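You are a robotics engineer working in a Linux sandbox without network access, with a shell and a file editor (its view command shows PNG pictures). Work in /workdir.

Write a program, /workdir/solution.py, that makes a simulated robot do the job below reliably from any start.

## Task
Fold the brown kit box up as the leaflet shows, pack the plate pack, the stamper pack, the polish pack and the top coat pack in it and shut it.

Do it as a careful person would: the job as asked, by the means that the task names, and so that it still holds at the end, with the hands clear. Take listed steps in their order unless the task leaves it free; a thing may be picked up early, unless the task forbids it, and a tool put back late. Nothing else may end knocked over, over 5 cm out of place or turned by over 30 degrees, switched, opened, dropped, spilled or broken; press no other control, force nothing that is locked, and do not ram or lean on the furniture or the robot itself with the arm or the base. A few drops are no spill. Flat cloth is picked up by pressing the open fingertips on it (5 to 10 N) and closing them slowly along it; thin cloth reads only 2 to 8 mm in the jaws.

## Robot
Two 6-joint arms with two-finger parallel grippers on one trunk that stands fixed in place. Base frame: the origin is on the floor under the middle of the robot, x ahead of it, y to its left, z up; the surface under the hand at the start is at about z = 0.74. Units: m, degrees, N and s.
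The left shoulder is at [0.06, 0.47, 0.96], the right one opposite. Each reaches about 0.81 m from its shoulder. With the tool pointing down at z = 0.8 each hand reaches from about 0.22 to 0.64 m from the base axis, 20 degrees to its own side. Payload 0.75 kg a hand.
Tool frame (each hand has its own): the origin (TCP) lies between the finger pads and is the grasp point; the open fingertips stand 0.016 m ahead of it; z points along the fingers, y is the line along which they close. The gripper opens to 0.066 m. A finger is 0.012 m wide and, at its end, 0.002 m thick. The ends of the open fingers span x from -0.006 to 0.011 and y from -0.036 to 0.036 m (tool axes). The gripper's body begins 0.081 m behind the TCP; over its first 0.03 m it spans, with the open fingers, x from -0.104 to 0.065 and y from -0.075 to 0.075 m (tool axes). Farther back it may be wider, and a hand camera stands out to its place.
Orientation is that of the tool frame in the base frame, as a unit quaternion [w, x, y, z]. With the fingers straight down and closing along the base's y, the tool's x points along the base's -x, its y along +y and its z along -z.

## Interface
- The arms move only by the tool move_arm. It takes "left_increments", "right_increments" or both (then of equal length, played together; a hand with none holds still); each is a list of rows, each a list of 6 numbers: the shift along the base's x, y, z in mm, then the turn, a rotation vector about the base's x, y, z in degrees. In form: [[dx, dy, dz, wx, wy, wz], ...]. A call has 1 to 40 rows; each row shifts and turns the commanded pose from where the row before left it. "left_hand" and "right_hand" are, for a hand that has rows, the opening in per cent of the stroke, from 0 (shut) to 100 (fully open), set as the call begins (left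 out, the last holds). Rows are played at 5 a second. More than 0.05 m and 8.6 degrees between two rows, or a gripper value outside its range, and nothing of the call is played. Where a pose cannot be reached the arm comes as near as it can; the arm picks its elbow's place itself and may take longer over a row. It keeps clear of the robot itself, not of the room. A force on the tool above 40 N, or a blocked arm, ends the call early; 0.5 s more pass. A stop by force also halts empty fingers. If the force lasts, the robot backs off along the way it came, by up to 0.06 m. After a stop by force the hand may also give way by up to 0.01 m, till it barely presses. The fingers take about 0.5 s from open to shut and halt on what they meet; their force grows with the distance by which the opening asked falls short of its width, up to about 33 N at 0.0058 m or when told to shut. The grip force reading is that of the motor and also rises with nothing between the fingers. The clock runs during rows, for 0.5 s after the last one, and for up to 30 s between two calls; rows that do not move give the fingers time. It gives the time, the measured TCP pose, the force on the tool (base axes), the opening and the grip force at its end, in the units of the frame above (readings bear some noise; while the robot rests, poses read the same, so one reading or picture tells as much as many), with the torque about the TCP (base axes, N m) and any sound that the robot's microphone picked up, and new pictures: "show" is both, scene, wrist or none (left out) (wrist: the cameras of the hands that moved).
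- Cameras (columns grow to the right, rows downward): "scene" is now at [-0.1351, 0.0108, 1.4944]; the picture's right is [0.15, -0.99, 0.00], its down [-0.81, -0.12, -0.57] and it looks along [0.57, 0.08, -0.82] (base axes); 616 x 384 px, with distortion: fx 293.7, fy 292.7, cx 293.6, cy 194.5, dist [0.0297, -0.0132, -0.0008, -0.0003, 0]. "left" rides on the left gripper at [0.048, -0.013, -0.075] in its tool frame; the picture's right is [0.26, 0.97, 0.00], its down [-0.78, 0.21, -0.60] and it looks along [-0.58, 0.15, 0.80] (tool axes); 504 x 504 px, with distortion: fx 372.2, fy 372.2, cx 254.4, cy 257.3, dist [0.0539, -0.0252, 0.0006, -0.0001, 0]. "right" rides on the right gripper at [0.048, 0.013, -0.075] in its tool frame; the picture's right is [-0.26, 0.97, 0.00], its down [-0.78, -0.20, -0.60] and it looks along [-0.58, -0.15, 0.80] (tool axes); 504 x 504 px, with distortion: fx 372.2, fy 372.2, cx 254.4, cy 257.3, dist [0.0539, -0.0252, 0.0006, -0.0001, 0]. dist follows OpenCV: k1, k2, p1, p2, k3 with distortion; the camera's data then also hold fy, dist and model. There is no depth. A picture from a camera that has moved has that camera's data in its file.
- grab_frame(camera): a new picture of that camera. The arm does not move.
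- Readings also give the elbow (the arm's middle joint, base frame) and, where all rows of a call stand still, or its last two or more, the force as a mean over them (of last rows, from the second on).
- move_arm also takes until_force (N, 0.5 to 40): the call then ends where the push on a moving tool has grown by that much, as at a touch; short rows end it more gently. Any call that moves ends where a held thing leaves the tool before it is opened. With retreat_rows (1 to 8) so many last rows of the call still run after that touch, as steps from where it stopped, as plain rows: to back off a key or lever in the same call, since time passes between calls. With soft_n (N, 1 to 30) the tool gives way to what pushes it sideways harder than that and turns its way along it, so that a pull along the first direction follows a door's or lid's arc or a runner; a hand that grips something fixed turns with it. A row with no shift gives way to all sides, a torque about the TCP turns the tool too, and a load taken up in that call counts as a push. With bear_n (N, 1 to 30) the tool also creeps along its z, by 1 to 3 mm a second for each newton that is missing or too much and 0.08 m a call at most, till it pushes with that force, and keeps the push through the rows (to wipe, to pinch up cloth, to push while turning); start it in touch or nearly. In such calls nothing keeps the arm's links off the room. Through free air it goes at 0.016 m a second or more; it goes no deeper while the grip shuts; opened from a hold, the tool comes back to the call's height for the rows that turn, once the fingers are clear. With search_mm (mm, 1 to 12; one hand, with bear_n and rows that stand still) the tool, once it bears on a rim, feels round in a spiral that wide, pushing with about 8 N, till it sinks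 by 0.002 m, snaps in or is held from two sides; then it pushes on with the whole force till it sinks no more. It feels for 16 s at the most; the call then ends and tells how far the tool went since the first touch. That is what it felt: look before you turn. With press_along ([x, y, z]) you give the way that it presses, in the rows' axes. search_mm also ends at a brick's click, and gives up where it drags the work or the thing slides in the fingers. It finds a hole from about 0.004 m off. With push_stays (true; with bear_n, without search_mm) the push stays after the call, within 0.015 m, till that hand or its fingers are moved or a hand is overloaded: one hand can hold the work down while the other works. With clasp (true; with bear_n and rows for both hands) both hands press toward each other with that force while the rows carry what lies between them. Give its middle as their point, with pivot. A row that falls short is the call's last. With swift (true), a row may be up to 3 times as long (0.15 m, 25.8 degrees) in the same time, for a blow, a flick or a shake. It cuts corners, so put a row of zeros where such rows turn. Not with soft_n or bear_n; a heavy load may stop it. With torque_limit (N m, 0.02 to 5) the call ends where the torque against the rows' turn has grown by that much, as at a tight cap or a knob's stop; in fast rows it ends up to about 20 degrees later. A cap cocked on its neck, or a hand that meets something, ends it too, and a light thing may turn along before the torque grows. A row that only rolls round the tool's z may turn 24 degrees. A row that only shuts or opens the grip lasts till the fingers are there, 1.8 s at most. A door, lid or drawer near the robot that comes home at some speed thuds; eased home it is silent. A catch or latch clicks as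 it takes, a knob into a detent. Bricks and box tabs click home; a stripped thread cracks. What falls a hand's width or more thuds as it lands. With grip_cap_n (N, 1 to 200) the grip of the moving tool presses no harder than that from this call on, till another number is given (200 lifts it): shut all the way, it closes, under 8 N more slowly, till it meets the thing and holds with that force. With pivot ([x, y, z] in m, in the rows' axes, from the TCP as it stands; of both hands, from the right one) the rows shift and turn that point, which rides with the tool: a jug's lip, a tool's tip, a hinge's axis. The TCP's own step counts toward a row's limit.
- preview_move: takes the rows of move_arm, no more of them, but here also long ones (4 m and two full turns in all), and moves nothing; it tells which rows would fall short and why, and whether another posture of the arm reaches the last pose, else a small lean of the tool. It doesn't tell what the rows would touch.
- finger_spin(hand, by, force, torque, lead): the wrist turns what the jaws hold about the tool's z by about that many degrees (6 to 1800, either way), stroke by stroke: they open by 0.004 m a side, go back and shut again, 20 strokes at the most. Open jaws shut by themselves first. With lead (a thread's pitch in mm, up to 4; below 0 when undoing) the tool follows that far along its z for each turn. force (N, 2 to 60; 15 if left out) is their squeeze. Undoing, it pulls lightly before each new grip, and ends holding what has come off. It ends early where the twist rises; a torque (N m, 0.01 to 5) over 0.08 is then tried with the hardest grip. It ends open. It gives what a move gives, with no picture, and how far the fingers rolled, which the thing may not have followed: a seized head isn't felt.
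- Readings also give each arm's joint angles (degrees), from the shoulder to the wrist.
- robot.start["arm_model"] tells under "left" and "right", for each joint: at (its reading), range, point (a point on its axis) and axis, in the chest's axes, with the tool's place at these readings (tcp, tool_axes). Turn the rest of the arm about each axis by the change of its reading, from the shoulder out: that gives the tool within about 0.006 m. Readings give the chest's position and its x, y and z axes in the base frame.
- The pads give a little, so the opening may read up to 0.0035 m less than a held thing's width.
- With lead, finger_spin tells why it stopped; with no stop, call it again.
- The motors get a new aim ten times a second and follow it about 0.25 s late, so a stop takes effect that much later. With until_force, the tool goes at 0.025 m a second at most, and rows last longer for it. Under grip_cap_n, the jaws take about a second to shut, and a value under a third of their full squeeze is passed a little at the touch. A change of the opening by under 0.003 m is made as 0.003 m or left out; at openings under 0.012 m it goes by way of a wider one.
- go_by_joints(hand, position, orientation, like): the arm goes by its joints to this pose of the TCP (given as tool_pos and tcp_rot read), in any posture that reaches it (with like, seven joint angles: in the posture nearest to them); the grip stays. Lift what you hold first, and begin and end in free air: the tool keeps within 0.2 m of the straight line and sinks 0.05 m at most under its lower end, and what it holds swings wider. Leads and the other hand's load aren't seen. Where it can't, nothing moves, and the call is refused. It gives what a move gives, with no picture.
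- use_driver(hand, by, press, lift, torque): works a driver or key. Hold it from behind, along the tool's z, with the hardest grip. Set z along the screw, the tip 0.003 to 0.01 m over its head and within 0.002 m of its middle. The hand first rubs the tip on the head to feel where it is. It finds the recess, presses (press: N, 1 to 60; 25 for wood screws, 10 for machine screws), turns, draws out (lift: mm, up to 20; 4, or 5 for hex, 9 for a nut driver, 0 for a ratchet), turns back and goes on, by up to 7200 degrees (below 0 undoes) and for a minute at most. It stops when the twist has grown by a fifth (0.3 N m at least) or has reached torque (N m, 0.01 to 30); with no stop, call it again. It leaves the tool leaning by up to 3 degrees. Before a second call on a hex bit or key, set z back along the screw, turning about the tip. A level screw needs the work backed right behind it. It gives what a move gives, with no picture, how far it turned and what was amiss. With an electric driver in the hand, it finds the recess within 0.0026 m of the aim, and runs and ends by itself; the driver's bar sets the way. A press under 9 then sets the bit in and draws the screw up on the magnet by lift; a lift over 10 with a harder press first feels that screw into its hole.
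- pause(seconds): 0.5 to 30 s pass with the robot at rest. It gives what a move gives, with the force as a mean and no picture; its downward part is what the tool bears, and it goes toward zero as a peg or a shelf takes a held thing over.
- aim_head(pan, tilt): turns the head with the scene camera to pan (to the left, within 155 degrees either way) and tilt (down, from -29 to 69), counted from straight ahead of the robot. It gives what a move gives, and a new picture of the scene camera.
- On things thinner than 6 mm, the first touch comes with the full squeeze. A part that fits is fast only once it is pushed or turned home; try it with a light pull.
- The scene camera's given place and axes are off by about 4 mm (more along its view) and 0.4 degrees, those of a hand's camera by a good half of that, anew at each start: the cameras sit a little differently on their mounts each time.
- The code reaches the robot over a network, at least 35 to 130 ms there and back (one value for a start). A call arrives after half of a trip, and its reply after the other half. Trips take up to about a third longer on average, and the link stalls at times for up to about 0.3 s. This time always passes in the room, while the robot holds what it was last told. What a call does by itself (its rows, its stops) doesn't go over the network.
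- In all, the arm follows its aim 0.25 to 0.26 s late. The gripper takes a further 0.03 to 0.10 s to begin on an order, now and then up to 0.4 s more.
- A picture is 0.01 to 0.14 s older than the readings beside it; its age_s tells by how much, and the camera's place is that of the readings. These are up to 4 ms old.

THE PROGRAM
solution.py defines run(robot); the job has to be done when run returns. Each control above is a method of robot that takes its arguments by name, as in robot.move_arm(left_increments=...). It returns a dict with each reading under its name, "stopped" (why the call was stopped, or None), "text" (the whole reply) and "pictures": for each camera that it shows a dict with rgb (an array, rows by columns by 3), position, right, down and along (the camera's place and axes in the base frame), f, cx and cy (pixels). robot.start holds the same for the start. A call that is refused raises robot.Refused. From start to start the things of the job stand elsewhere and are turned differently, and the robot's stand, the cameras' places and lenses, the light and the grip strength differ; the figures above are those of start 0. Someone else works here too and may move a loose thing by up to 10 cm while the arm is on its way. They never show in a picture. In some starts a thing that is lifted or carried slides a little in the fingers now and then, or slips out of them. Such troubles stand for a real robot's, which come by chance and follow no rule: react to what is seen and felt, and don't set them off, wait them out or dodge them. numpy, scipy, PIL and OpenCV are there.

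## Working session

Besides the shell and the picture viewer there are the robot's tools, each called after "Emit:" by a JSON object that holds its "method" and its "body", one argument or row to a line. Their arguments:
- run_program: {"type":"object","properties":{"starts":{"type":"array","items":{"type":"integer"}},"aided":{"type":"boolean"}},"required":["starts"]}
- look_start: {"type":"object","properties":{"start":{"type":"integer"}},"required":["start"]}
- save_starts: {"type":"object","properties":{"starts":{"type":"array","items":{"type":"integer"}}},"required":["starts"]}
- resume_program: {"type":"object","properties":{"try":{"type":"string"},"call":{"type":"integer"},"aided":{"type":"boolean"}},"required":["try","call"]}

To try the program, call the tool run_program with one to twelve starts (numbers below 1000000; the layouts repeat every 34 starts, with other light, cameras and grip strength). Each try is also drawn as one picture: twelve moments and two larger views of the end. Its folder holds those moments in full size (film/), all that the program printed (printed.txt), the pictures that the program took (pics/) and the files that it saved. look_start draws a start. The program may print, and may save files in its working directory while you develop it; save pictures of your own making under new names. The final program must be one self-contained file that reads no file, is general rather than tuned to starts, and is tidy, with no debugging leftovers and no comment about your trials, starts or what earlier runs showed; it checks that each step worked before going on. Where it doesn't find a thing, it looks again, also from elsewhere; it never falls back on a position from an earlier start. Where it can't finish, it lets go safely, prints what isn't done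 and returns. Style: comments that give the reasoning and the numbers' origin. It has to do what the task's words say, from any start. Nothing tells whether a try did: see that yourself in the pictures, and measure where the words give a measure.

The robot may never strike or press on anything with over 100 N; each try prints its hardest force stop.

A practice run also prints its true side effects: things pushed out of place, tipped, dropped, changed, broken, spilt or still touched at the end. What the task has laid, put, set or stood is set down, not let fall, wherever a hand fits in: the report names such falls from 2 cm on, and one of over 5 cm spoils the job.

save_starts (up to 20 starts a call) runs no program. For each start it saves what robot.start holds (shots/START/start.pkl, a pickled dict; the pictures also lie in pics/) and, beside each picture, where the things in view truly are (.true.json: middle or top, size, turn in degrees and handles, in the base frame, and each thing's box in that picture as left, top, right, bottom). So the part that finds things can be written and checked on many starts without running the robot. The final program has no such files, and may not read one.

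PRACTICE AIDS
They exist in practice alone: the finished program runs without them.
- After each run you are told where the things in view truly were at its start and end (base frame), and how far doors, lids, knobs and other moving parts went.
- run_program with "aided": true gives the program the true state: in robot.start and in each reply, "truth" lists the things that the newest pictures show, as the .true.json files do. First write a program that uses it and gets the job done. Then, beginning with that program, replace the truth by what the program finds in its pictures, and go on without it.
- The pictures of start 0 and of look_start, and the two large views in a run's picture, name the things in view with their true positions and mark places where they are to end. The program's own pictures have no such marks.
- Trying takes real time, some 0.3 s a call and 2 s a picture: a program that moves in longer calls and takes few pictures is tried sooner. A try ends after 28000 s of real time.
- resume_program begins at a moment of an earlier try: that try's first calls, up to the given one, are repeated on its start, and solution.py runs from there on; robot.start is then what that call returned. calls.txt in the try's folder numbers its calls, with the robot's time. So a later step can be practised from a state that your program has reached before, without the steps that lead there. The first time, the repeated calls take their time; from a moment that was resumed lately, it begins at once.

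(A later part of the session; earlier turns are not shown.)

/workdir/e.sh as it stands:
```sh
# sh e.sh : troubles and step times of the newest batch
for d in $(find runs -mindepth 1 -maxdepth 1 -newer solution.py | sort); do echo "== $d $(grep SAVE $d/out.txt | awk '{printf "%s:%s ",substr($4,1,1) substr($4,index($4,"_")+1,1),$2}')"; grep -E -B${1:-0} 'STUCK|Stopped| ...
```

```bash
cd /workdir && cat t5.py && cat dry.py
```

```text
from dry import *
for edge in (.19,.32):
  for mirror in (-1,):
    job=make(edge,mirror,.42,.05)
    try:
        for n in 'straighten far_side near_side front_ears front_wall back_ears back_wall near_wing far_wing flap'.split():
            tag(n); getattr(job,n)()
        tag('mid'); job.hold_floor((max(0.36, job.edge + 0.085), 0.0)); job.park(job.F,job.L)
        tag('sweep')
        job.spot_pack=lambda *a:None
        try: job.locate('plate')
        except Stuck as e: print(e) if 'sight' not in str(e) else 0
        tag('shut'); job.shut()
    except Stuck as e: print(TAG,e)
    report()
"""Kinematic dry run: reach and clearances.  from dry import *; job=make(edge,mirror); ...; report()"""
import pickle,sys
from scipy.spatial import cKDTree
exec(''.join(open('/workdir/src/'+f).read() for f in ('1kin.py','2mot.py','3box.py','4see.py','5hand.py','6fold.py','7pack.py')))
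np.set_printoptions(precision=3,suppress=True,linewidth=200)
def note(*a): pass
def save(*a): pass
TRUE={}
def peek(*a): pass
def note_pry(*a): pass
def note_pack(*a): pass
def dump(*a): pass
def log_reply(*a): pass
def true_angle(*a): return 0
def blk(x,y,z,s=12):
    g=np.stack(np.meshgrid(*[np.linspace(a,b,max(2,int((b-a)/s)+1)) for a,b in (x,y,z)]),-1).reshape(-1,3); return g
BODY=np.vstack([blk((-45,25),(-78,78),(-108,-75)),blk((-104,-45),(-40,40),(-140,-80)),blk((40,65),(-28,28),(-95,-60)),blk((-30,30),(-30,30),(-210,-108),20)])
def fingers(g):
    o=[]
    for d in np.arange(0,92,5.):
        k=min(d,66)/66
        for s in(1,-1):
            for x in np.linspace(-2.5-32*k,7.5+17*k,4):
                for y in (g/2+.07*d,g/2+2+.42*min(d,70)): o.append((x,s*y,16-d))
    return np.array(o)
def cloud(h,q,g):
    p,R,pts,_=chain(h.side,q); f=fingers(g*1000)
    arm=np.vstack([np.linspace(pts[0],pts[2],12),np.linspace(pts[2],pts[3],12)])
    return p+f/1000@R.T, p+BODY/1000@R.T, arm
LOG={}; WH={}; TAG=['']
def low(k,v):
    d=LOG.setdefault(TAG[0],{})
    if v<d.get(k,1e9):
        f=sys._getframe(); w=[]
        while f:
            if f.f_code.co_filename=='<string>' and f.f_code.co_name not in('play','move','swing','settle','<listcomp>'): w.append(f.f_code.co_name)
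            f=f.f_back
        WH[TAG[0],k]='/'.join(w[:2])
    d[k]=min(d.get(k,1e9),v)
def tag(t): TAG[0]=t
def check(job):
    c={h:cloud(h,h.q,h.gap) for h in job.rig.hands.values()}; a,b=c.values()
    A,B=np.vstack(a[:2]),np.vstack(b[:2]); tA,tB=cKDTree(A),cKDTree(B)
    low('hands',1000*min(tA.query(B)[0].min(),tA.query(b[2])[0].min()-.033,tB.query(a[2])[0].min()-.033,cKDTree(a[2]).query(b[2])[0].min()-.066))
    for h,(f,body,arm) in c.items():
        n='F' if h is job.F else 'L'; P=np.vstack([f,body])
        low('table',1000*(min(body[:,2].min(),arm[:,2].min()-.033)-TABLE))
        d=np.maximum(P[:,0]-.15,P[:,2]-.89); low('deck',1000*d.min())
        s=(np.abs(P[:,1]-.1)<.35)&(P[:,2]<TABLE+.22)
        if s.any(): low('leaflet',1000*(job.edge+.42+.25*(P[s,2]-TABLE)-P[s,0]).min())
        low('J'+n,deg(min((h.q-LOWEST).min(),(HIGHEST-h.q).min())))
        Q=job.box.local(P)
        for name,ang in job.box.angle.items():
            m,sh=job.box.placing(name)
            if abs(m[2,2])>.99 and sh[2]<5 or name in job.moving: continue
            q=(Q-sh)@m; e=np.maximum((q[:,:2]@HULLS[name][:,:2].T+HULLS[name][:,2]).max(1),0); dd=np.hypot(e,q[:,2]).min()
            if dd<12: low(n+':'+name,dd)
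class Dry(Job):
    moving=()
    def look(s,*a,**k): return True
    def find_box(s,*a,**k): pass
    def slide(s,*a):
        m=s.moving; s.moving=list(PANELS); Job.slide(s,*a); s.moving=m
    def pinch(s,h): h.gap=0; return True
    def feel_down(s,hand,pose,d): s.rig.move({hand:[pose]}); return True
    def box_has_moved(s): return False
    def pry(s,hand,at,inward,force,width,top): s.rig.move({hand:[at(-5,0,6),at(0,0,11),at(width-np.sqrt(width**2-top**2),top,20)]})
    def land(s,hand,pose,height,*a,**k): s.rig.move({hand:[(np.r_[pose[0][:2],TABLE+height/1000],pose[1])]}); return height
    def measure(s,name,angles,*a,**k): s.box.angle[name]=s.box.angle[name] if 'ear' in name.split() else {'top':52,'back':80,'lid':90}.get(name,85); return s.box.angle[name]
class DryRig(Rig):
    def play(s,tracks,push=None,opening=None,**k):
        for h,g in (opening or {}).items(): h.gap=g
        for i in range(len(next(iter(tracks.values())))):
            for h,t in tracks.items():
                if np.abs(t[i]-h.q).max()>rad(25): print('JUMP',TAG[0],h.name,deg(t[i]-h.q))
                h.q=h.goal=h.order=t[i]; h.push=np.array((push or {}).get(h,np.zeros(3)),float)
            check(s.job)
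    clicks=property(lambda s:2,lambda s,v:0)
    def wait(s,t): pass
    def picture(s,c): return None
class R0: start=pickle.load(open('/workdir/shots/15/start.pkl','rb'))
def make(edge=.25,mirror=-1,x=.42,y=.1,**angles):
    j=Dry.__new__(Dry); j.pins={}; j.rig=DryRig(R0); j.rig.job=j; j.rig.reply=R0.start; j.edge=edge; j.box=Box(x,y*-mirror,0,mirror); j.survey=Survey(j.rig,j.box)
    j.F,j.L=(j.rig.hands[n] for n in (('left','right') if mirror<0 else ('right','left')))
    for h in j.rig.hands.values(): h.sag=h.sag*0; h.felt=(lambda h=h: h.push)
    j.rest={'side':82,'ear':75}; j.box.angle.update({k.replace('_',' '):v for k,v in angles.items()}); j.park(j.F,j.L); LOG.clear(); return j
def report():
    lim={'hands':40,'table':20,'deck':25,'leaflet':40,'JF':4,'JL':4}
    print(' | '.join(t+': '+o for t,d in LOG.items() if (o:=' '.join(f'{k}={v:.0f}({WH[t,k]})' for k,v in d.items() if v<lim.get(k,99)))))
    LOG.clear()
```

```bash
cd /workdir && sed -i 's/Job.slide(s,\*a); s.moving=m/r=Job.slide(s,*a); s.moving=m; return r/; s/for h,g in (opening or {}).items(): h.gap=g/for h,g in (opening or {}).items(): h.gap=g if k.get("grip_cap_n")!=18 else .0055/; s/s.rig.move({hand:\[pose\]}); return True/s.rig.move({hand:[pose]}); return True/' dry.py && sed -i 's/h.sag=h.sag\*0; h.felt/h.sag=h.sag*0; h.force=0; h.felt/' dry.py && python3 t5.py 2>&1 | tail -15
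```

```text
    held [   0.    -172.886    0.921]
near_side: hands=28(fold_over/near_side) F:far side=10(bear/hold) F:far front ear=7(bear/hold) | front_wall: F:near front ear=0(seat_tabs/front_wall) F:far front ear=1(seat_tabs/front_wall) | back_ears: hands=30(ears/back_ears) F:front=0(bear/hold) F:top=1(bear/hold) F:inner=1(press/pin) F:far front ear=8(press/pin) F:near front ear=8(press/pin) | back_wall: F:top=10(press/pin) F:inner=10(press/pin) | near_wing: hands=33(prying/fold_over) | mid: F:top=10(press/pin) F:inner=10(press/pin) | shut: table=11(raise_lid/shut) F:front=0(press/pin) F:top=1(bear/hold) F:inner=1(press/pin) F:far front ear=8(bear/hold) F:near front ear=8(press/pin)
    held [  -0.    -172.886    0.921]
near_side: hands=28(fold_over/near_side) F:far side=10(press/pin) F:far front ear=7(press/pin) | front_ears: JL=2(bear/slide) | front_wall: F:near front ear=0(seat_tabs/front_wall) F:far front ear=1(seat_tabs/front_wall) | back_ears: hands=30(ears/back_ears) F:front=0(bear/hold) F:top=1(bear/hold) F:inner=1(press/pin) F:far front ear=8(press/pin) F:near front ear=8(press/pin) | back_wall: F:top=10(press/pin) F:inner=10(press/pin) | near_wing: hands=33(prying/fold_over) | mid: F:top=10(press/pin) F:inner=10(bear/hold) | shut: table=11(raise_lid/shut) F:front=0(press/pin) F:top=1(bear/hold) F:inner=1(press/pin) F:far front ear=8(press/pin) F:near front ear=8(press/pin)
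```

Emit:
{"method": "run_program", "body": {
  "starts": [2,8,11,14,24,31,27,33],
  "aided": true
}}

```text
start 2: the program ran to its end; ended at 806 s after 547 calls; force stops 4, the hardest at 40 N; side effects: none; picture: runs/069_start2/film.png
truly, at the start (base frame, m): brown kit box middle [0.48, 0.026, 0.741], turned 162.0 degrees; plate pack middle [0.418, -0.348, 0.751], turned -13.0 degrees; brown kit box inside top [0.479, 0.025, 0.742], turned 162.0 degrees; stamper pack middle [0.548, -0.433, 0.753], turned 16.0 degrees; polish pack middle [0.439, 0.443, 0.753], turned -129.0 degrees; top coat pack middle [0.525, 0.33, 0.753], turned 140.0 degrees; brown kit box lid middle [0.407, -0.2, 0.741], turned to 0.0 degrees (shut 90.0, open 0.0); brown kit box lid flap middle [0.372, -0.308, 0.741], turned to -0.0 degrees (shut 90.0, open 0.0); brown kit box left lid wing middle [0.509, -0.237, 0.741], turned to 0.0 degrees (shut 90.0, open 0.0); brown kit box right lid wing middle [0.303, -0.171, 0.741], turned to -0.0 degrees (shut 90.0, open 0.0); brown kit box back wall middle [0.443, -0.089, 0.741], turned to -0.0 degrees (shut 90.0, open 0.0); brown kit box left back ear middle [0.554, -0.124, 0.741], turned to 0.0 degrees (shut 90.0, open 0.0); brown kit box right back ear middle [0.332, -0.053, 0.741], turned to -0.0 degrees (shut 90.0, open 0.0); brown kit box right front ear middle [0.406, 0.177, 0.741], turned to -0.0 degrees (shut 90.0, open 0.0); brown kit box right side middle [0.368, 0.062, 0.741], turned to -0.0 degrees (shut 90.0, open 0.0); brown kit box left side middle [0.591, -0.01, 0.741], turned to 0.0 degrees (shut 90.0, open 0.0)
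truly, at the end (base frame, m): brown kit box middle [0.392, 0.019, 0.741], turned -175.0 degrees; plate pack middle [0.388, -0.54, 0.749], turned -1.0 degrees; brown kit box inside top [0.392, 0.018, 0.742], turned -175.0 degrees; stamper pack middle [0.534, -0.538, 0.753], turned 0.0 degrees; polish pack middle [0.386, 0.541, 0.753], turned 180.0 degrees; top coat pack middle [0.548, 0.542, 0.753], turned -180.0 degrees; brown kit box lid flap middle [0.419, -0.33, 0.741], turned to 0.0 degrees (shut 90.0, open 0.0); brown kit box right lid wing middle [0.303, -0.23, 0.741], turned to 0.1 degrees (shut 90.0, open 0.0); brown kit box lid middle [0.41, -0.218, 0.741], turned to -0.1 degrees (shut 90.0, open 0.0)
truly, parts that move: brown kit box lid turns from 90 (shut) to 0 (open) degrees: 0 at the start, -1.8 to 0.3 on the way, -0.1 at the end; brown kit box lid flap turns from 90 (shut) to 0 (open) degrees: -0 at the start, -0 to 0.1 on the way, 0 at the end; brown kit box left lid wing turns from 90 (shut) to 0 (open) degrees: 0 at the start, 0 to 0.1 on the way, 0.1 at the end; brown kit box right lid wing turns from 90 (shut) to 0 (open) degrees: -0 at the start, -0 to 0.1 on the way, 0.1 at the end; brown kit box back wall turns from 90 (shut) to 0 (open) degrees: -0 at the start, -3.4 to 7.2 on the way, 0.1 at the end; brown kit box left back ear turns from 90 (shut) to 0 (open) degrees: 0 at the start, -24.3 to 157.3 on the way, 93.6 at the end; brown kit box right back ear turns from 90 (shut) to 0 (open) degrees: -0 at the start, -20.6 to 0.1 on the way, -7.9 at the end; brown kit box right front ear turns from 90 (shut) to 0 (open) degrees: -0 at the start, -20.7 to 152.5 on the way, 89.6 at the end

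start 8: the program ran to its end; ended at 1522 s after 1000 calls; force stops 0; side effects: none; picture: runs/069_start8/film.png
truly, at the start (base frame, m): brown kit box middle [0.405, -0.005, 0.741], turned 168.0 degrees; plate pack middle [0.509, -0.352, 0.75], turned -180.0 degrees; brown kit box inside top [0.405, -0.006, 0.742], turned 168.0 degrees; stamper pack middle [0.364, -0.327, 0.755], turned 160.0 degrees; polish pack middle [0.44, 0.286, 0.753], turned 135.0 degrees; top coat pack middle [0.375, 0.421, 0.753], turned -165.0 degrees; brown kit box right front ear middle [0.315, 0.138, 0.741], turned to -0.0 degrees (shut 90.0, open 0.0); brown kit box wall top middle [0.435, 0.141, 0.741], turned to -0.0 degrees (shut 90.0, open 0.0); brown kit box front wall middle [0.43, 0.114, 0.741], turned to -0.0 degrees (shut 90.0, open 0.0); brown kit box inner wall middle [0.441, 0.169, 0.741], turned to -0.0 degrees (shut 90.0, open 0.0); brown kit box right back ear middle [0.267, -0.099, 0.741], turned to 0.0 degrees (shut 90.0, open 0.0); brown kit box right side middle [0.291, 0.019, 0.741], turned to -0.0 degrees (shut 90.0, open 0.0); brown kit box right lid wing middle [0.251, -0.22, 0.741], turned to 0.0 degrees (shut 90.0, open 0.0); brown kit box back wall middle [0.381, -0.123, 0.741], turned to 0.0 degrees (shut 90.0, open 0.0); brown kit box lid middle [0.358, -0.238, 0.741], turned to -0.0 degrees (shut 90.0, open 0.0); brown kit box left front ear middle [0.544, 0.091, 0.741], turned to 0.0 degrees (shut 90.0, open 0.0)
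truly, at the end (base frame, m): brown kit box middle [0.365, -0.006, 0.741], turned 175.0 degrees; stamper pack middle [0.325, 0.039, 0.755], turned -96.0 degrees
truly, parts that move: brown kit box right front ear turns from 90 (shut) to 0 (open) degrees: -0 at the start, -9.2 to 152.1 on the way, 89.6 at the end; brown kit box wall top turns from 90 (shut) to 0 (open) degrees: -0 at the start, -0.2 to 99.7 on the way, 88.8 at the end; brown kit box front wall turns from 90 (shut) to 0 (open) degrees: -0 at the start, -0 to 90.5 on the way, 89.5 at the end; brown kit box inner wall turns from 90 (shut) to 0 (open) degrees: -0 at the start, -0 to 106.3 on the way, 90.4 at the end; brown kit box right back ear turns from 90 (shut) to 0 (open) degrees: 0 at the start, -9.1 to 158.3 on the way, 93.1 at the end; brown kit box right side turns from 90 (shut) to 0 (open) degrees: -0 at the start, -1.6 to 142.2 on the way, 91.2 at the end; brown kit box right lid wing turns from 90 (shut) to 0 (open) degrees: 0 at the start, 0 to 162.5 on the way, 95.4 at the end; brown kit box back wall turns from 90 (shut) to 0 (open) degrees: 0 at the start, -0.6 to 90.6 on the way, 85.4 at the end

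start 11: the program ran to its end; ended at 1097 s after 746 calls; force stops 0; side effects: kit box on the floor; picture: runs/069_start11/film.png
truly, at the start (base frame, m): brown kit box middle [0.437, -0.027, 0.741], turned 179.0 degrees; plate pack middle [0.512, -0.409, 0.751], turned -52.0 degrees; brown kit box inside top [0.437, -0.028, 0.742], turned 179.0 degrees; stamper pack middle [0.666, -0.313, 0.753], turned 113.0 degrees; polish pack middle [0.4, 0.354, 0.753], turned 47.0 degrees; top coat pack middle [0.511, 0.458, 0.753], turned -8.0 degrees; brown kit box right front ear middle [0.322, 0.096, 0.741], turned to -0.0 degrees (shut 90.0, open 0.0); brown kit box right back ear middle [0.318, -0.145, 0.741], turned to 0.0 degrees (shut 90.0, open 0.0); brown kit box wall top middle [0.44, 0.122, 0.741], turned to -0.0 degrees (shut 90.0, open 0.0); brown kit box front wall middle [0.439, 0.094, 0.741], turned to -0.0 degrees (shut 90.0, open 0.0); brown kit box inner wall middle [0.44, 0.15, 0.741], turned to -0.0 degrees (shut 90.0, open 0.0); brown kit box right side middle [0.32, -0.025, 0.741], turned to -0.0 degrees (shut 90.0, open 0.0); brown kit box back wall middle [0.435, -0.148, 0.741], turned to -0.0 degrees (shut 90.0, open 0.0); brown kit box right lid wing middle [0.325, -0.267, 0.741], turned to -0.0 degrees (shut 90.0, open 0.0); brown kit box lid middle [0.433, -0.265, 0.741], turned to 0.0 degrees (shut 90.0, open 0.0); brown kit box left front ear middle [0.556, 0.092, 0.741], turned to 0.0 degrees (shut 90.0, open 0.0)
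truly, at the end (base frame, m): brown kit box middle [0.642, 0.388, 0.001], turned -117.0 degrees; plate pack middle [0.548, -0.54, 0.749], turned 0.0 degrees; brown kit box inside top [0.643, 0.387, 0.002], turned -117.0 degrees; stamper pack middle [0.391, -0.543, 0.753], turned 180.0 degrees; polish pack middle [0.395, 0.536, 0.753], turned -1.0 degrees; top coat pack middle [0.555, 0.536, 0.753], turned 0.0 degrees
truly, parts that move: brown kit box right front ear turns from 90 (shut) to 0 (open) degrees: -0 at the start, -12.6 to 151.6 on the way, 89.6 at the end; brown kit box right back ear turns from 90 (shut) to 0 (open) degrees: 0 at the start, -12.6 to 158.3 on the way, 93.3 at the end; brown kit box wall top turns from 90 (shut) to 0 (open) degrees: -0 at the start, -0.2 to 102.7 on the way, 89.4 at the end; brown kit box front wall turns from 90 (shut) to 0 (open) degrees: -0 at the start, -0 to 90.5 on the way, 89.5 at the end; brown kit box inner wall turns from 90 (shut) to 0 (open) degrees: -0 at the start, -0 to 105.3 on the way, 89.8 at the end; brown kit box right side turns from 90 (shut) to 0 (open) degrees: -0 at the start, -1.2 to 143.9 on the way, 91.5 at the end; brown kit box back wall turns from 90 (shut) to 0 (open) degrees: -0 at the start, -1.5 to 86.2 on the way, 0 at the end; brown kit box right lid wing turns from 90 (shut) to 0 (open) degrees: -0 at the start, -0 to 160.3 on the way, 80.9 at the end

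start 14: the program ran to its end; ended at 1456 s after 1001 calls; force stops 0; side effects: none; picture: runs/069_start14/film.png
truly, at the start (base frame, m): brown kit box middle [0.462, 0.004, 0.741], turned 165.0 degrees; plate pack middle [0.538, -0.447, 0.749], turned 25.0 degrees; brown kit box inside top [0.462, 0.003, 0.742], turned 165.0 degrees; stamper pack middle [0.681, -0.359, 0.753], turned 118.0 degrees; polish pack middle [0.456, 0.306, 0.753], turned -178.0 degrees; top coat pack middle [0.439, 0.413, 0.753], turned 157.0 degrees; brown kit box right front ear middle [0.382, 0.152, 0.741], turned to -0.0 degrees (shut 90.0, open 0.0); brown kit box right back ear middle [0.318, -0.08, 0.741], turned to 0.0 degrees (shut 90.0, open 0.0); brown kit box right lid wing middle [0.294, -0.2, 0.741], turned to 0.0 degrees (shut 90.0, open 0.0); brown kit box back wall middle [0.43, -0.112, 0.741], turned to -0.0 degrees (shut 90.0, open 0.0); brown kit box wall top middle [0.502, 0.148, 0.741], turned to -0.0 degrees (shut 90.0, open 0.0); brown kit box inner wall middle [0.509, 0.175, 0.741], turned to -0.0 degrees (shut 90.0, open 0.0); brown kit box front wall middle [0.494, 0.121, 0.741], turned to -0.0 degrees (shut 90.0, open 0.0); brown kit box lid middle [0.399, -0.225, 0.741], turned to 0.0 degrees (shut 90.0, open 0.0); brown kit box right side middle [0.349, 0.035, 0.741], turned to 0.0 degrees (shut 90.0, open 0.0); brown kit box left back ear middle [0.543, -0.142, 0.741], turned to 0.0 degrees (shut 90.0, open 0.0)
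truly, at the end (base frame, m): brown kit box middle [0.394, -0.04, 0.741], turned -179.0 degrees; brown kit box back wall middle [0.395, -0.136, 0.767], turned to 87.1 degrees (shut 90.0, open 0.0)
truly, parts that move: brown kit box right front ear turns from 90 (shut) to 0 (open) degrees: -0 at the start, -19.4 to 147.3 on the way, 89.6 at the end; brown kit box right back ear turns from 90 (shut) to 0 (open) degrees: 0 at the start, -19.4 to 157.2 on the way, 89.6 at the end; brown kit box right lid wing turns from 90 (shut) to 0 (open) degrees: 0 at the start, 0 to 158.5 on the way, 92.5 at the end; brown kit box back wall turns from 90 (shut) to 0 (open) degrees: -0 at the start, -3.3 to 90.8 on the way, 87.1 at the end; brown kit box wall top turns from 90 (shut) to 0 (open) degrees: -0 at the start, -0 to 100.9 on the way, 88.7 at the end; brown kit box inner wall turns from 90 (shut) to 0 (open) degrees: -0 at the start, -0 to 104.6 on the way, 90.5 at the end; brown kit box front wall turns from 90 (shut) to 0 (open) degrees: -0 at the start, -0 to 90.5 on the way, 89.5 at the end; brown kit box lid turns from 90 (shut) to 0 (open) degrees: 0 at the start, -2 to 94.2 on the way, 84 at the end

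start 24: the program ran to its end; ended at 1594 s after 1017 calls; force stops 0; side effects: none; picture: runs/069_start24/film.png
truly, at the start (base frame, m): brown kit box middle [0.446, 0.152, 0.741], turned 174.0 degrees; plate pack middle [0.383, -0.376, 0.749], turned -108.0 degrees; brown kit box inside top [0.446, 0.151, 0.742], turned 174.0 degrees; stamper pack middle [0.55, -0.259, 0.753], turned 94.0 degrees; polish pack middle [0.333, 0.336, 0.754], turned -109.0 degrees; top coat pack middle [0.502, 0.405, 0.753], turned -18.0 degrees; brown kit box right lid wing middle [0.313, -0.077, 0.741], turned to 0.0 degrees (shut 90.0, open 0.0); brown kit box right side middle [0.329, 0.164, 0.741], turned to -0.0 degrees (shut 90.0, open 0.0); brown kit box lid middle [0.422, -0.085, 0.741], turned to 0.0 degrees (shut 90.0, open 0.0); brown kit box right front ear middle [0.342, 0.285, 0.741], turned to -0.0 degrees (shut 90.0, open 0.0); brown kit box right back ear middle [0.317, 0.045, 0.741], turned to 0.0 degrees (shut 90.0, open 0.0); brown kit box lid flap middle [0.41, -0.197, 0.741], turned to 0.0 degrees (shut 90.0, open 0.0); brown kit box front wall middle [0.458, 0.272, 0.741], turned to -0.0 degrees (shut 90.0, open 0.0); brown kit box back wall middle [0.434, 0.032, 0.741], turned to -0.0 degrees (shut 90.0, open 0.0); brown kit box wall top middle [0.461, 0.3, 0.741], turned to 0.0 degrees (shut 90.0, open 0.0); brown kit box inner wall middle [0.464, 0.328, 0.741], turned to 0.0 degrees (shut 90.0, open 0.0)
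truly, at the end (base frame, m): brown kit box middle [0.354, -0.008, 0.741], turned 178.0 degrees; stamper pack middle [0.309, 0.038, 0.755], turned 88.0 degrees
truly, parts that move: brown kit box right lid wing turns from 90 (shut) to 0 (open) degrees: 0 at the start, 0 to 158.7 on the way, 92.6 at the end; brown kit box right side turns from 90 (shut) to 0 (open) degrees: -0 at the start, -0.2 to 148.3 on the way, 91.3 at the end; brown kit box lid turns from 90 (shut) to 0 (open) degrees: 0 at the start, -0.1 to 91.7 on the way, 68.1 at the end; brown kit box right front ear turns from 90 (shut) to 0 (open) degrees: -0 at the start, -25.9 to 147.9 on the way, 89.6 at the end; brown kit box right back ear turns from 90 (shut) to 0 (open) degrees: 0 at the start, -25.9 to 159.2 on the way, 90 at the end; brown kit box lid flap turns from 90 (shut) to 0 (open) degrees: 0 at the start, -24.3 to 126 on the way, 24.2 at the end; brown kit box front wall turns from 90 (shut) to 0 (open) degrees: -0 at the start, -0 to 90.5 on the way, 90.4 at the end; brown kit box back wall turns from 90 (shut) to 0 (open) degrees: -0 at the start, -2 to 90.6 on the way, 85.4 at the end

start 31: the program ran to its end; ended at 1610 s after 1067 calls; force stops 0; side effects: none; picture: runs/069_start31/film.png
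truly, at the start (base frame, m): brown kit box middle [0.402, -0.053, 0.741], turned 170.0 degrees; plate pack middle [0.438, -0.495, 0.749], turned 11.0 degrees; brown kit box inside top [0.401, -0.055, 0.742], turned 170.0 degrees; stamper pack middle [0.422, -0.345, 0.755], turned 131.0 degrees; polish pack middle [0.381, 0.496, 0.753], turned -34.0 degrees; top coat pack middle [0.383, 0.352, 0.753], turned -82.0 degrees; brown kit box right front ear middle [0.308, 0.087, 0.741], turned to -0.0 degrees (shut 90.0, open 0.0); brown kit box wall top middle [0.428, 0.093, 0.741], turned to -0.0 degrees (shut 90.0, open 0.0); brown kit box front wall middle [0.423, 0.065, 0.741], turned to -0.0 degrees (shut 90.0, open 0.0); brown kit box inner wall middle [0.433, 0.121, 0.741], turned to -0.0 degrees (shut 90.0, open 0.0); brown kit box right side middle [0.286, -0.033, 0.741], turned to -0.0 degrees (shut 90.0, open 0.0); brown kit box right back ear middle [0.265, -0.151, 0.741], turned to 0.0 degrees (shut 90.0, open 0.0); brown kit box back wall middle [0.38, -0.172, 0.741], turned to -0.0 degrees (shut 90.0, open 0.0); brown kit box left front ear middle [0.538, 0.046, 0.741], turned to 0.0 degrees (shut 90.0, open 0.0); brown kit box right lid wing middle [0.252, -0.272, 0.741], turned to 0.0 degrees (shut 90.0, open 0.0); brown kit box lid middle [0.36, -0.287, 0.741], turned to 0.0 degrees (shut 90.0, open 0.0)
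truly, at the end (base frame, m): top coat pack middle [0.353, 0.05, 0.755], turned -90.0 degrees
truly, parts that move: brown kit box right front ear turns from 90 (shut) to 0 (open) degrees: -0 at the start, -21.4 to 148.5 on the way, 89.6 at the end; brown kit box wall top turns from 90 (shut) to 0 (open) degrees: -0 at the start, -0.1 to 102.3 on the way, 88.9 at the end; brown kit box front wall turns from 90 (shut) to 0 (open) degrees: -0 at the start, -0 to 90.8 on the way, 89.5 at the end; brown kit box inner wall turns from 90 (shut) to 0 (open) degrees: -0 at the start, -4 to 106.1 on the way, 90.3 at the end; brown kit box right side turns from 90 (shut) to 0 (open) degrees: -0 at the start, -0 to 146.8 on the way, 90.9 at the end; brown kit box right back ear turns from 90 (shut) to 0 (open) degrees: 0 at the start, -21.4 to 157.5 on the way, 93.7 at the end; brown kit box back wall turns from 90 (shut) to 0 (open) degrees: -0 at the start, -1.5 to 90.7 on the way, 88.1 at the end; brown kit box left front ear turns from 90 (shut) to 0 (open) degrees: 0 at the start, -27.7 to 153.4 on the way, 89.6 at the end

start 27: the program ran to its end; ended at 1548 s after 979 calls; force stops 0; side effects: none; picture: runs/069_start27/film.png
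truly, at the start (base frame, m): brown kit box middle [0.419, -0.076, 0.741], turned 18.0 degrees; plate pack middle [0.388, -0.429, 0.749], turned 0.0 degrees; brown kit box inside top [0.419, -0.075, 0.742], turned 18.0 degrees; stamper pack middle [0.31, -0.332, 0.753], turned -95.0 degrees; polish pack middle [0.429, 0.353, 0.753], turned 62.0 degrees; top coat pack middle [0.625, 0.379, 0.753], turned 61.0 degrees; brown kit box left side middle [0.308, -0.112, 0.741], turned to 0.0 degrees (shut 90.0, open 0.0); brown kit box left front ear middle [0.346, -0.228, 0.741], turned to -0.0 degrees (shut 90.0, open 0.0); brown kit box front wall middle [0.457, -0.191, 0.741], turned to -0.0 degrees (shut 90.0, open 0.0); brown kit box left back ear middle [0.271, 0.002, 0.741], turned to 0.0 degrees (shut 90.0, open 0.0); brown kit box wall top middle [0.466, -0.218, 0.741], turned to -0.0 degrees (shut 90.0, open 0.0); brown kit box inner wall middle [0.474, -0.244, 0.741], turned to -0.0 degrees (shut 90.0, open 0.0); brown kit box left lid wing middle [0.241, 0.12, 0.741], turned to 0.0 degrees (shut 90.0, open 0.0); brown kit box back wall middle [0.382, 0.039, 0.741], turned to -0.0 degrees (shut 90.0, open 0.0); brown kit box lid middle [0.346, 0.15, 0.741], turned to -0.0 degrees (shut 90.0, open 0.0); brown kit box right side middle [0.531, -0.04, 0.741], turned to -0.0 degrees (shut 90.0, open 0.0)
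truly, at the end (base frame, m): 
truly, parts that move: brown kit box left side turns from 90 (shut) to 0 (open) degrees: 0 at the start, -0.3 to 146.2 on the way, 90.5 at the end; brown kit box left front ear turns from 90 (shut) to 0 (open) degrees: -0 at the start, -19.7 to 147.9 on the way, 89.5 at the end; brown kit box front wall turns from 90 (shut) to 0 (open) degrees: -0 at the start, -0 to 90.5 on the way, 89.3 at the end; brown kit box left back ear turns from 90 (shut) to 0 (open) degrees: 0 at the start, -19.7 to 157.1 on the way, 89.5 at the end; brown kit box wall top turns from 90 (shut) to 0 (open) degrees: -0 at the start, -0.1 to 101 on the way, 88.9 at the end; brown kit box inner wall turns from 90 (shut) to 0 (open) degrees: -0 at the start, -0 to 106 on the way, 90.3 at the end; brown kit box left lid wing turns from 90 (shut) to 0 (open) degrees: 0 at the start, 0 to 160 on the way, 88.7 at the end; brown kit box back wall turns from 90 (shut) to 0 (open) degrees: -0 at the start, -1.3 to 91 on the way, 87.2 at the end

start 33: the program ran to its end; ended at 1513 s after 1019 calls; force stops 0; side effects: none; picture: runs/069_start33/film.png
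truly, at the start (base frame, m): brown kit box middle [0.398, -0.009, 0.741], turned -168.0 degrees; plate pack middle [0.432, -0.485, 0.749], turned 13.0 degrees; brown kit box inside top [0.398, -0.01, 0.742], turned -168.0 degrees; stamper pack middle [0.451, -0.362, 0.755], turned 101.0 degrees; polish pack middle [0.456, 0.316, 0.753], turned 23.0 degrees; top coat pack middle [0.628, 0.29, 0.753], turned 115.0 degrees; brown kit box wall top middle [0.366, 0.136, 0.741], turned to -0.0 degrees (shut 90.0, open 0.0); brown kit box front wall middle [0.372, 0.109, 0.741], turned to -0.0 degrees (shut 90.0, open 0.0); brown kit box inner wall middle [0.36, 0.164, 0.741], turned to 0.0 degrees (shut 90.0, open 0.0); brown kit box left front ear middle [0.486, 0.134, 0.741], turned to -0.0 degrees (shut 90.0, open 0.0); brown kit box right front ear middle [0.258, 0.085, 0.741], turned to -0.0 degrees (shut 90.0, open 0.0); brown kit box right lid wing middle [0.344, -0.268, 0.741], turned to 0.0 degrees (shut 90.0, open 0.0); brown kit box right back ear middle [0.31, -0.151, 0.741], turned to 0.0 degrees (shut 90.0, open 0.0); brown kit box left side middle [0.513, 0.016, 0.741], turned to -0.0 degrees (shut 90.0, open 0.0); brown kit box lid middle [0.449, -0.242, 0.741], turned to -0.0 degrees (shut 90.0, open 0.0); brown kit box back wall middle [0.424, -0.127, 0.741], turned to -0.0 degrees (shut 90.0, open 0.0)
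truly, at the end (base frame, m): top coat pack middle [0.348, 0.032, 0.755], turned 90.0 degrees
truly, parts that move: brown kit box wall top turns from 90 (shut) to 0 (open) degrees: -0 at the start, -0 to 99.7 on the way, 88.6 at the end; brown kit box front wall turns from 90 (shut) to 0 (open) degrees: -0 at the start, -0 to 90.5 on the way, 89.5 at the end; brown kit box inner wall turns from 90 (shut) to 0 (open) degrees: 0 at the start, 0 to 105.7 on the way, 90.6 at the end; brown kit box left front ear turns from 90 (shut) to 0 (open) degrees: -0 at the start, -26.7 to 151.6 on the way, 89.6 at the end; brown kit box right front ear turns from 90 (shut) to 0 (open) degrees: -0 at the start, -17.1 to 147.2 on the way, 89.6 at the end; brown kit box right lid wing turns from 90 (shut) to 0 (open) degrees: 0 at the start, 0 to 161.9 on the way, 96.7 at the end; brown kit box right back ear turns from 90 (shut) to 0 (open) degrees: 0 at the start, -17 to 157.4 on the way, 93 at the end; brown kit box left side turns from 90 (shut) to 0 (open) degrees: -0 at the start, -0 to 148.7 on the way, 91.4 at the end
```

```bash
cd /workdir; sh e.sh
```

```text
== runs/069_start11 fb:38s ct:189s ss:227s fs:296s ns:382s fe:486s fw:610s be:789s bw:924s nw:986s 
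687 moved? 0.54 0.376 0.126 3  | 333 126 -0 / 359 123 1 t1
STUCK the box has been moved
--
721 moved? 0.32 0.280 0.162 -19 lid=0/-4 nw=91/81? | 319 128 -1 / 289 157 -32 t25
STUCK the box has been moved
--
STUCK the box is not in sight
--
STUCK the box is not in sight
--
Stopped, since the box is not in sight. Not done: the far wing, the flap, packing, shutting the box.
== runs/069_start14 fb:38s ct:176s ss:212s fs:280s ns:365s fe:473s fw:592s be:716s bw:840s nw:900s fw:1096s ff:1132s pa:1322s 
647 moved? 0.50 0.424 0.078 14 back=0/2 | 312 128 -1 / 359 119 1 t50
STUCK the box has been moved
--
681 moved? 0.55 0.384 0.130 0 
STUCK the box has been moved
--
STUCK the lid sprang open again
--
STUCK the right hand cannot reach [ 0.6 -0.   0.9]
--
STUCK the right hand cannot reach [ 0.6 -0.   0.9]
--
STUCK the right hand cannot reach [ 0.6 -0.   0.9]
--
Stopped, since the right hand cannot reach [ 0.6 -0.   0.9]. Not done: shutting the box.
== runs/069_start2 fb:40s ct:207s ss:249s fs:317s ns:406s fe:511s fw:639s 
    480 stopped in row 1 (left hand): the force on the tool passed its limit at 40 N (the readings are from after the stop); the commanded pose is now
STUCK the arm fell short (stopped in row 1 (left hand): the force on the tool passed its limit at 40 N (the readings are from after the stop); the com
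--
    500 stopped in row 3 (right hand): the force on the tool passed its limit at 40 N (the readings are from after the stop); the commanded pose is no
STUCK the arm fell short (stopped in row 3 (right hand): the force on the tool passed its limit at 40 N (the readings are from after the stop); the co
--
    518 stopped in row 3 (right hand): the force on the tool passed its limit at 40 N (the readings are from after the stop); the commanded pose is no
STUCK the arm fell short (stopped in row 3 (right hand): the force on the tool passed its limit at 40 N (the readings are from after the stop); the co
--
    536 stopped in row 3 (right hand): the force on the tool passed its limit at 40 N (the readings are from after the stop); the commanded pose is no
STUCK the arm fell short (stopped in row 3 (right hand): the force on the tool passed its limit at 40 N (the readings are from after the stop); the co
--
Stopped, since the arm fell short (stopped in row 3 (right hand): the force on the tool passed its limit at 40 N (the readings are from after the stop
== runs/069_start24 fb:39s ct:193s ss:231s fs:295s ns:370s fe:477s fw:599s be:724s bw:860s nw:925s fw:1037s ff:1075s pa:1262s 
STUCK the lid did not come up
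--
STUCK the lid did not come up
--
STUCK the lid sprang open again
--
STUCK the lid sprang open again
--
Stopped, since the lid sprang open again. Not done: shutting the box.
== runs/069_start27 fb:41s ct:218s ss:265s fs:342s ns:431s fe:542s fw:668s be:798s bw:935s nw:997s fw:1070s ff:1108s pa:1361s ss:1548s 
STUCK the lid sprang open again
== runs/069_start31 fb:39s ct:202s ss:239s fs:309s ns:392s fe:497s fw:680s be:807s bw:1061s nw:1131s fw:1223s ff:1266s pa:1492s ss:1610s 
STUCK the inner wall does not go down
== runs/069_start33 fb:38s ct:183s ss:222s fs:289s ns:480s fe:596s fw:724s be:876s bw:1008s nw:1072s fw:1137s ff:1180s pa:1395s ss:1513s 
STUCK the right hand cannot reach [ 0.4 -0.1  0.7]
== runs/069_start8 fb:38s ct:174s ss:212s fs:279s ns:368s fe:465s fw:582s be:712s bw:842s nw:901s fw:966s ff:1004s pa:1212s 
STUCK the lid sprang open again
--
STUCK the lid sprang open again
--
STUCK the lid sprang open again
--
STUCK the lid sprang open again
--
Stopped, since the lid sprang open again. Not done: shutting the box.
```

```bash
cd /workdir && sed -n '/SAVE back_wall/,$p' runs/069_start11/out.txt | cut -c1-170 | head -30; echo; sed -n '/SAVE back_wall/,/SAVE far_wing/p' runs/069_start14/out.txt | cut -c1-170; ls runs/069_start11/pics | tail -30 | tr '\n' ' '
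```

```text
621 924s SAVE back_wall flap=28/21 | 472 181 0 / 451 175 0
658 measured near wing nw=70/76 | 475 179 1 / 452 175 0
663 986s SAVE near_wing nw=91/76? | 475 179 1 / 447 175 0
681 squaring  | 333 126 -0 / 366 122 -1
687 moved? 0.54 0.376 0.126 3  | 333 126 -0 / 359 123 1 t1
STUCK the box has been moved
688 stuck  | 333 126 -0 / 359 123 1 t2
713 squaring  | 319 128 -1 / 366 124 0
721 moved? 0.32 0.280 0.162 -19 lid=0/-4 nw=91/81? | 319 128 -1 / 289 157 -32 t25
STUCK the box has been moved
722 stuck 
    727 heard: thud
    728 heard: thud
STUCK the box is not in sight
732 stuck  | 319 128 -1 / 642 388 63
STUCK the box is not in sight
740 stuck 
Stopped, since the box is not in sight. Not done: the far wing, the flap, packing, shutting the box.

581 840s SAVE back_wall back=0 flap=28/21 | 461 172 1 / 450 169 1
616 measured near wing nw=85/95 | 465 173 -0 / 459 169 0
621 900s SAVE near_wing nw=91/95? | 465 173 -0 / 458 169 -1
639 found 0.52  | 312 128 -1 / 373 124 -1
639 squaring 
647 moved? 0.50 0.424 0.078 14 back=0/2 | 312 128 -1 / 359 119 1 t50
STUCK the box has been moved
648 stuck 
675 squaring back=0 | 311 131 0 / 378 127 -1
681 moved? 0.55 0.384 0.130 0 
STUCK the box has been moved
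682 stuck 
727 measured far wing fw=1/7 | 390 131 -0 / 379 127 -1
753 measured far wing fw=90/98 | 391 131 -1 / 380 127 -1
755 1096s SAVE far_wing 
735_scene.json 735_scene.png 739_scene.json 739_scene.png 743_scene.json 743_scene.png 751_scene.json 751_scene.png 752_scene.json 752_scene.png 753_left.json 753_left.png 754_right.json 754_right.png 761_scene.json 761_scene.png 762_scene.json 762_scene.png 763_left.json 763_left.png 764_right.json 764_right.png 769_scene.json 769_scene.png 770_scene.json 770_scene.png 771_left.json 771_left.png 772_right.json 772_right.png 
```

```bash
cd /workdir && cat sh.py; awk '$1>=660 && $1<=722' runs/069_start11/trace.txt | sed 's/  */ /g' | cut -c1-200 | awk 'NR%2==0'
```

```text
# python3 sh.py run cam calls [x0 y0 x1 y1] : sheet of pictures; calls = a:b (call numbers) or a,b,c
import sys,glob,cv2,numpy as np,os
d=glob.glob('runs/'+sys.argv[1]+'*')[0]; num=lambda f:int(os.path.basename(f).split('_')[0])
fs=sorted(glob.glob(d+'/pics/*_'+sys.argv[2]+'.png'),key=num); a=sys.argv[3]
sel=[f for f in fs if (num(f) in map(int,a.split(',')) if ':' not in a else int(a.split(':')[0])<=num(f)<=int(a.split(':')[1]))]
c=list(map(int,sys.argv[4:8])) or ([130,40,490,280] if sys.argv[2]=='scene' else [0,0,504,504]); ims=[]
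for f in sel:
    im=cv2.imread(f)[c[1]:c[3],c[0]:c[2]]; im=cv2.resize(im,(400,int(400*im.shape[0]/im.shape[1])),interpolation=cv2.INTER_CUBIC); cv2.putText(im,str(num(f)),(3,14),0,.5,(0,255,255)); ims.append(im)
if len(ims)>9: ims=[cv2.resize(i,None,fx=.6,fy=.6,interpolation=cv2.INTER_AREA) for i in ims]
cols=min(5 if len(ims)>9 else 3,len(ims)); ims+=[ims[0]*0]*(-len(ims)%cols); cv2.imwrite('v/a.png',np.vstack([np.hstack(ims[i:i+cols]) for i in range(0,len(ims),cols)]))
661 985.2 l [273.1 519.6 988.8] g[-3.1 0.4 1.2] p[0. 0. 0.] f[-2. -1. 0.2] F[7.0, 1.2, 2.5] gap65.9 0.1 r [ 266.6 -517.2 991.7] g[ 3.4 -2.8 -1.7] p[0. 0. 0.] f[ 1.4 -0.7 -0. ] F[6.5, -0.2, 1.8] gap65.
664 991.2 l [459.8 6.4 872.4] g[ 2.2 2.1 -2.4] p[0. 0. 0.] f[ 1.5 -1. 0.4] F[-9.1, 8.8, 1.2] gap65.9 0.0 r [ 265.8 -517.3 991.3] g[ 4.2 -2.7 -1.3] p[0. 0. 0.] f[ 0.6 -0.3 -0. ] F[5.6, 0.1, 0.9] gap65.
666 994.4 l [458.9 12.1 752.2] g[ 3.1 -3.5 2.8] p[0. 0. 0.] f[ 0.9 -0.4 0.1] F[-10.6, 9.5, 4.1] gap65.9 0.1 r [ 265.5 -517.3 991.1] g[ 4.5 -2.7 -1.1] p[0. 0. 0.] f[ 0.6 -0.3 -0. ] F[4.8, 0.0, 0.7] gap
669 997.9 l [466.5 6.8 745.1] g[-4.5 1.8 -4.7] p[0. 0. 0.] f[ 0.8 -1.1 0.5] F[-8.1, 6.5, 4.3] gap65.9 0.1 r [ 265.2 -517.3 991. ] g[ 4.8 -2.7 -1. ] p[0. 0. 0.] f[ 0.8 -0.3 -0. ] F[4.7, 0.9, 0.1] gap65
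671 1002.4 l [371.1 -39.9 743.8] g[ 6. -0.1 -0.9] p[ -2.9 -1.7 -12. ] f[ 0.1 -0.7 0.3] F[9.0, -5.3, 4.4] gap65.9 0.1 r [ 264.9 -517.2 990.9] g[ 5.1 -2.8 -0.9] p[0. 0. 0.] f[ 0.8 -0.3 -0. ] F[3.3, 1.3,
674 1004.9 l [371.7 -39.9 743.5] g[ 6. -0. -0.6] p[ -0. -0. -12.] f[ 0.9 1.3 -0.5] F[1.9, -7.5, 6.0] gap65.9 0.0 r [ 264.9 -517.2 990.9] g[ 5.2 -2.7 -0.8] p[0. 0. 0.] f[ 0.8 -0.3 -0. ] F[3.0, 0.2, 1.1
676 1008.4 l [445.7 -39.4 743.5] g[-8.6 -5.2 -0.6] p[ -0. -0. -12.] f[-1. 1.2 -0.5] F[-4.0, 3.6, 13.7] gap65.9 0.1 r [ 264.7 -517.3 990.8] g[ 5.3 -2.6 -0.8] p[0. 0. 0.] f[ 0.8 -0.3 -0. ] F[3.0, -0.1, 
679 1012.7 l [376.7 -46.6 743.5] g[ 3.5 -2.1 -0.6] p[ -3.4 -0.2 -12. ] f[-1.7 0.9 -0.3] F[11.2, -8.6, 5.5] gap65.9 0.0 r [ 264.6 -517.6 990.9] g[ 5.4 -2.5 -0.9] p[0. 0. 0.] f[ 0.9 -0.3 -0. ] F[2.2, -0
682 1015.0 l [380.8 -48.7 753.4] g[-0.6 -0.1 1.5] p[0. 0. 0.] f[-0.6 -0. -0. ] F[5.4, -7.5, -6.3] gap65.9 0.1 r [ 264.5 -517.6 990.9] g[ 5.5 -2.5 -0.9] p[0. 0. 0.] f[ 0.9 -0.3 -0. ] F[1.7, 0.7, 0.6] g
684 1021.5 l [272.6 519.4 992.6] g[-2.6 0.6 -2.6] p[0. 0. 0.] f[-0.8 0. -0. ] F[8.0, -0.8, 1.6] gap65.9 0.0 r [ 266.2 -519.9 990.1] g[ 3.8 -0.1 -0.1] p[0. 0. 0.] f[ 0.2 -0.1 -0. ] F[-2.5, 1.3, -1.0] g
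686 1026.3 l [333.7 147.4 754.8] g[-1. -1.5 0.2] p[0. 0. 0.] f[ 0.5 -0.2 -0. ] F[2.5, -0.6, 4.6] gap65.9 0.1 r [ 266.3 -520. 990.2] g[ 3.7 -0. -0.2] p[0. 0. 0.] f[ 0.1 -0. -0. ] F[-1.4, 1.1, -0.8] gap
692 1029.3 l [333.8 147.4 765.8] g[-1. -1.5 1.2] p[0. 0. 0.] f[ 0.5 -1.2 -0. ] F[0.6, 0.9, -5.6] gap65.9 0.1 r [ 266.3 -520.1 990.2] g[ 3.7 0.1 -0.2] p[0. 0. 0.] f[ 0.1 0. -0. ] F[-1.6, 1.3, -0.3] gap
694 1034.3 l [271.1 520.1 989. ] g[-1.1 -0.1 1. ] p[0. 0. 0.] f[-1.1 -0.5 0. ] F[5.8, -0.4, 1.4] gap65.9 0.1 r [ 266.4 -520.1 990.2] g[ 3.6 0.1 -0.2] p[0. 0. 0.] f[ 0.2 -0. -0. ] F[-1.4, 0.8, -0.4] ga
696 1036.8 l [270.7 519.9 988.7] g[-0.7 0.1 1.3] p[0. 0. 0.] f[-0.4 -0.1 0. ] F[7.6, -0.6, 1.1] gap65.9 0.0 r [ 266.4 -520.2 990.2] g[ 3.6 0.2 -0.2] p[0. 0. 0.] f[ 0.3 -0.1 -0. ] F[-1.3, 0.4, -0.3] ga
699 1044.0 l [363.6 -40.5 754.7] g[ 1.7 -0.4 0.3] p[0. 0. 0.] f[ 0.6 -0. 0. ] F[0.6, -2.3, 3.4] gap65.9 0.1 r [ 266.4 -520.2 990.2] g[ 3.6 0.2 -0.2] p[0. 0. 0.] f[ 0.3 -0. -0. ] F[-0.9, 0.8, -0.8] gap
702 1047.1 l [366.7 -43.2 743.6] g[-1.4 2.2 -1.8] p[ -0. -0. -12.] f[-0.9 2.6 -1.1] F[-2.4, 1.2, 12.0] gap65.9 0.1 r [ 266.4 -520.2 990.2] g[ 3.6 0.2 -0.2] p[0. 0. 0.] f[ 0.3 -0. -0. ] F[-0.6, 0.3, 0.
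704 1049.7 l [382.6 -37.7 743.7] g[-5.6 -2.3 -1.8] p[ -0. -0. -12.] f[ 0.2 1.2 -0.5] F[2.2, -6.2, 12.2] gap65.9 0.1 r [ 266.4 -520.3 990.2] g[ 3.6 0.3 -0.2] p[0. 0. 0.] f[ 0.3 0. -0. ] F[-1.9, 1.3, -0
707 1054.0 l [457.4 -36.5 743.3] g[-5.7 -4. -1.5] p[ 3.4 -0. -12. ] f[ 3.2 -0.8 0.4] F[-15.1, 8.0, 17.9] gap65.9 0.4 r [ 266.3 -520.3 990.2] g[ 3.6 0.3 -0.2] p[0. 0. 0.] f[ 0.3 0. -0. ] F[-1.3, -0.3, 
710 1056.4 l [457.4 -36.5 743.1] g[-5.7 -4.3 -1.3] p[ -0. -0. -12.] f[-0.1 0.7 -0.3] F[-2.9, 1.5, 15.1] gap65.9 0.1 r [ 266.2 -520.5 990.2] g[ 3.6 0.3 -0.2] p[0. 0. 0.] f[ 0.3 0. -0. ] F[-0.8, 0.4, 0.
712 1059.8 l [366.3 -37.8 743.2] g[ 3.3 -3.8 -1.4] p[ -0. -0. -12.] f[ 1.3 0.4 -0.2] F[2.2, -2.7, 9.8] gap65.9 0.0 r [ 266.2 -520.6 990.2] g[ 3.6 0.4 -0.2] p[0. 0. 0.] f[ 0.3 0. -0. ] F[-0.6, 0.5, 0.7
715 1062.8 l [371.6 -43.3 872.5] g[-2. 1.9 -2.5] p[0. 0. 0.] f[ 0.8 -1.3 0.5] F[0.6, -0.5, -4.9] gap65.9 0.0 r [ 266.4 -520.5 990.2] g[ 3.6 0.4 -0.2] p[0. 0. 0.] f[ 0.3 0. -0. ] F[0.0, 0.7, -0.8] gap6
717 1070.6 l [319.5 148.6 869.1] g[-0.2 -0.4 0.9] p[0. 0. 0.] f[-0.6 0.8 0. ] F[-5.6, 7.9, 0.7] gap65.9 0.0 r [ 266.4 -520.5 990.2] g[ 3.6 0.5 -0.2] p[0. 0. 0.] f[ 0.1 0. -0. ] F[0.5, 0.1, 1.0] gap65.
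719 1073.7 l [318.6 150.6 754.2] g[ 0.7 -2.3 0.8] p[0. 0. 0.] f[ 0.2 -0.9 -0. ] F[-1.5, 1.5, 4.5] gap65.9 0.1 r [ 266.4 -520.5 990.2] g[ 3.6 0.5 -0.2] p[0. 0. 0.] f[ 0.1 0. -0. ] F[-1.1, 0.3, 0.1] gap
```

```bash
cd /workdir && ls runs/069_start14/pics | awk -F_ '$1>=650 && $1<=700' | grep png | tr '\n' ' '; cat lib.py | head -40
```

```text
651_scene.png 657_scene.png 662_scene.png 666_scene.png 670_scene.png 678_scene.png 679_scene.png 680_left.png 681_right.png 688_scene.png 693_scene.png 698_scene.png import pickle,json,glob,time,sys,os
exec(''.join(open('/workdir/src/'+f).read() for f in ('1kin.py','2mot.py','3box.py','4see.py')))
np.set_printoptions(precision=1,suppress=True,linewidth=200)
def draw(view,box,scale=1):
    im=cv2.resize(np.clip(view.rgb[...,::-1],0,255).astype(np.uint8),None,fx=scale,fy=scale); pts,n=silhouette(box,view)
    px=view.project(box.world(np.vstack([box.on(k,f) for k,f in pts.items()]))); d,ok=card_edges(view,px,n,3)
    for p,o in zip(px,ok): cv2.circle(im,tuple(((p+.5)*scale).astype(int)),1,(0,255,0) if o else (0,0,255),-1)
    return im
def sheet(ims,cols,f='v/a.png',size=None):
    if size: ims=[cv2.resize(i,size,interpolation=cv2.INTER_AREA) for i in ims]
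    ims=ims+[ims[0]*0]*(-len(ims)%cols); cv2.imwrite('/workdir/'+f,np.vstack([np.hstack(ims[i:i+cols]) for i in range(0,len(ims),cols)]))
def rd(f):
    o=[]; f=open(f,'rb')
    while True:
        try: o.append(pickle.load(f))
        except EOFError: return o
```

```bash
cd /workdir && python3 sh.py 069_start14 scene 651,657,662,666,670,678 100 60 540 360
```

```text
(no output)
```

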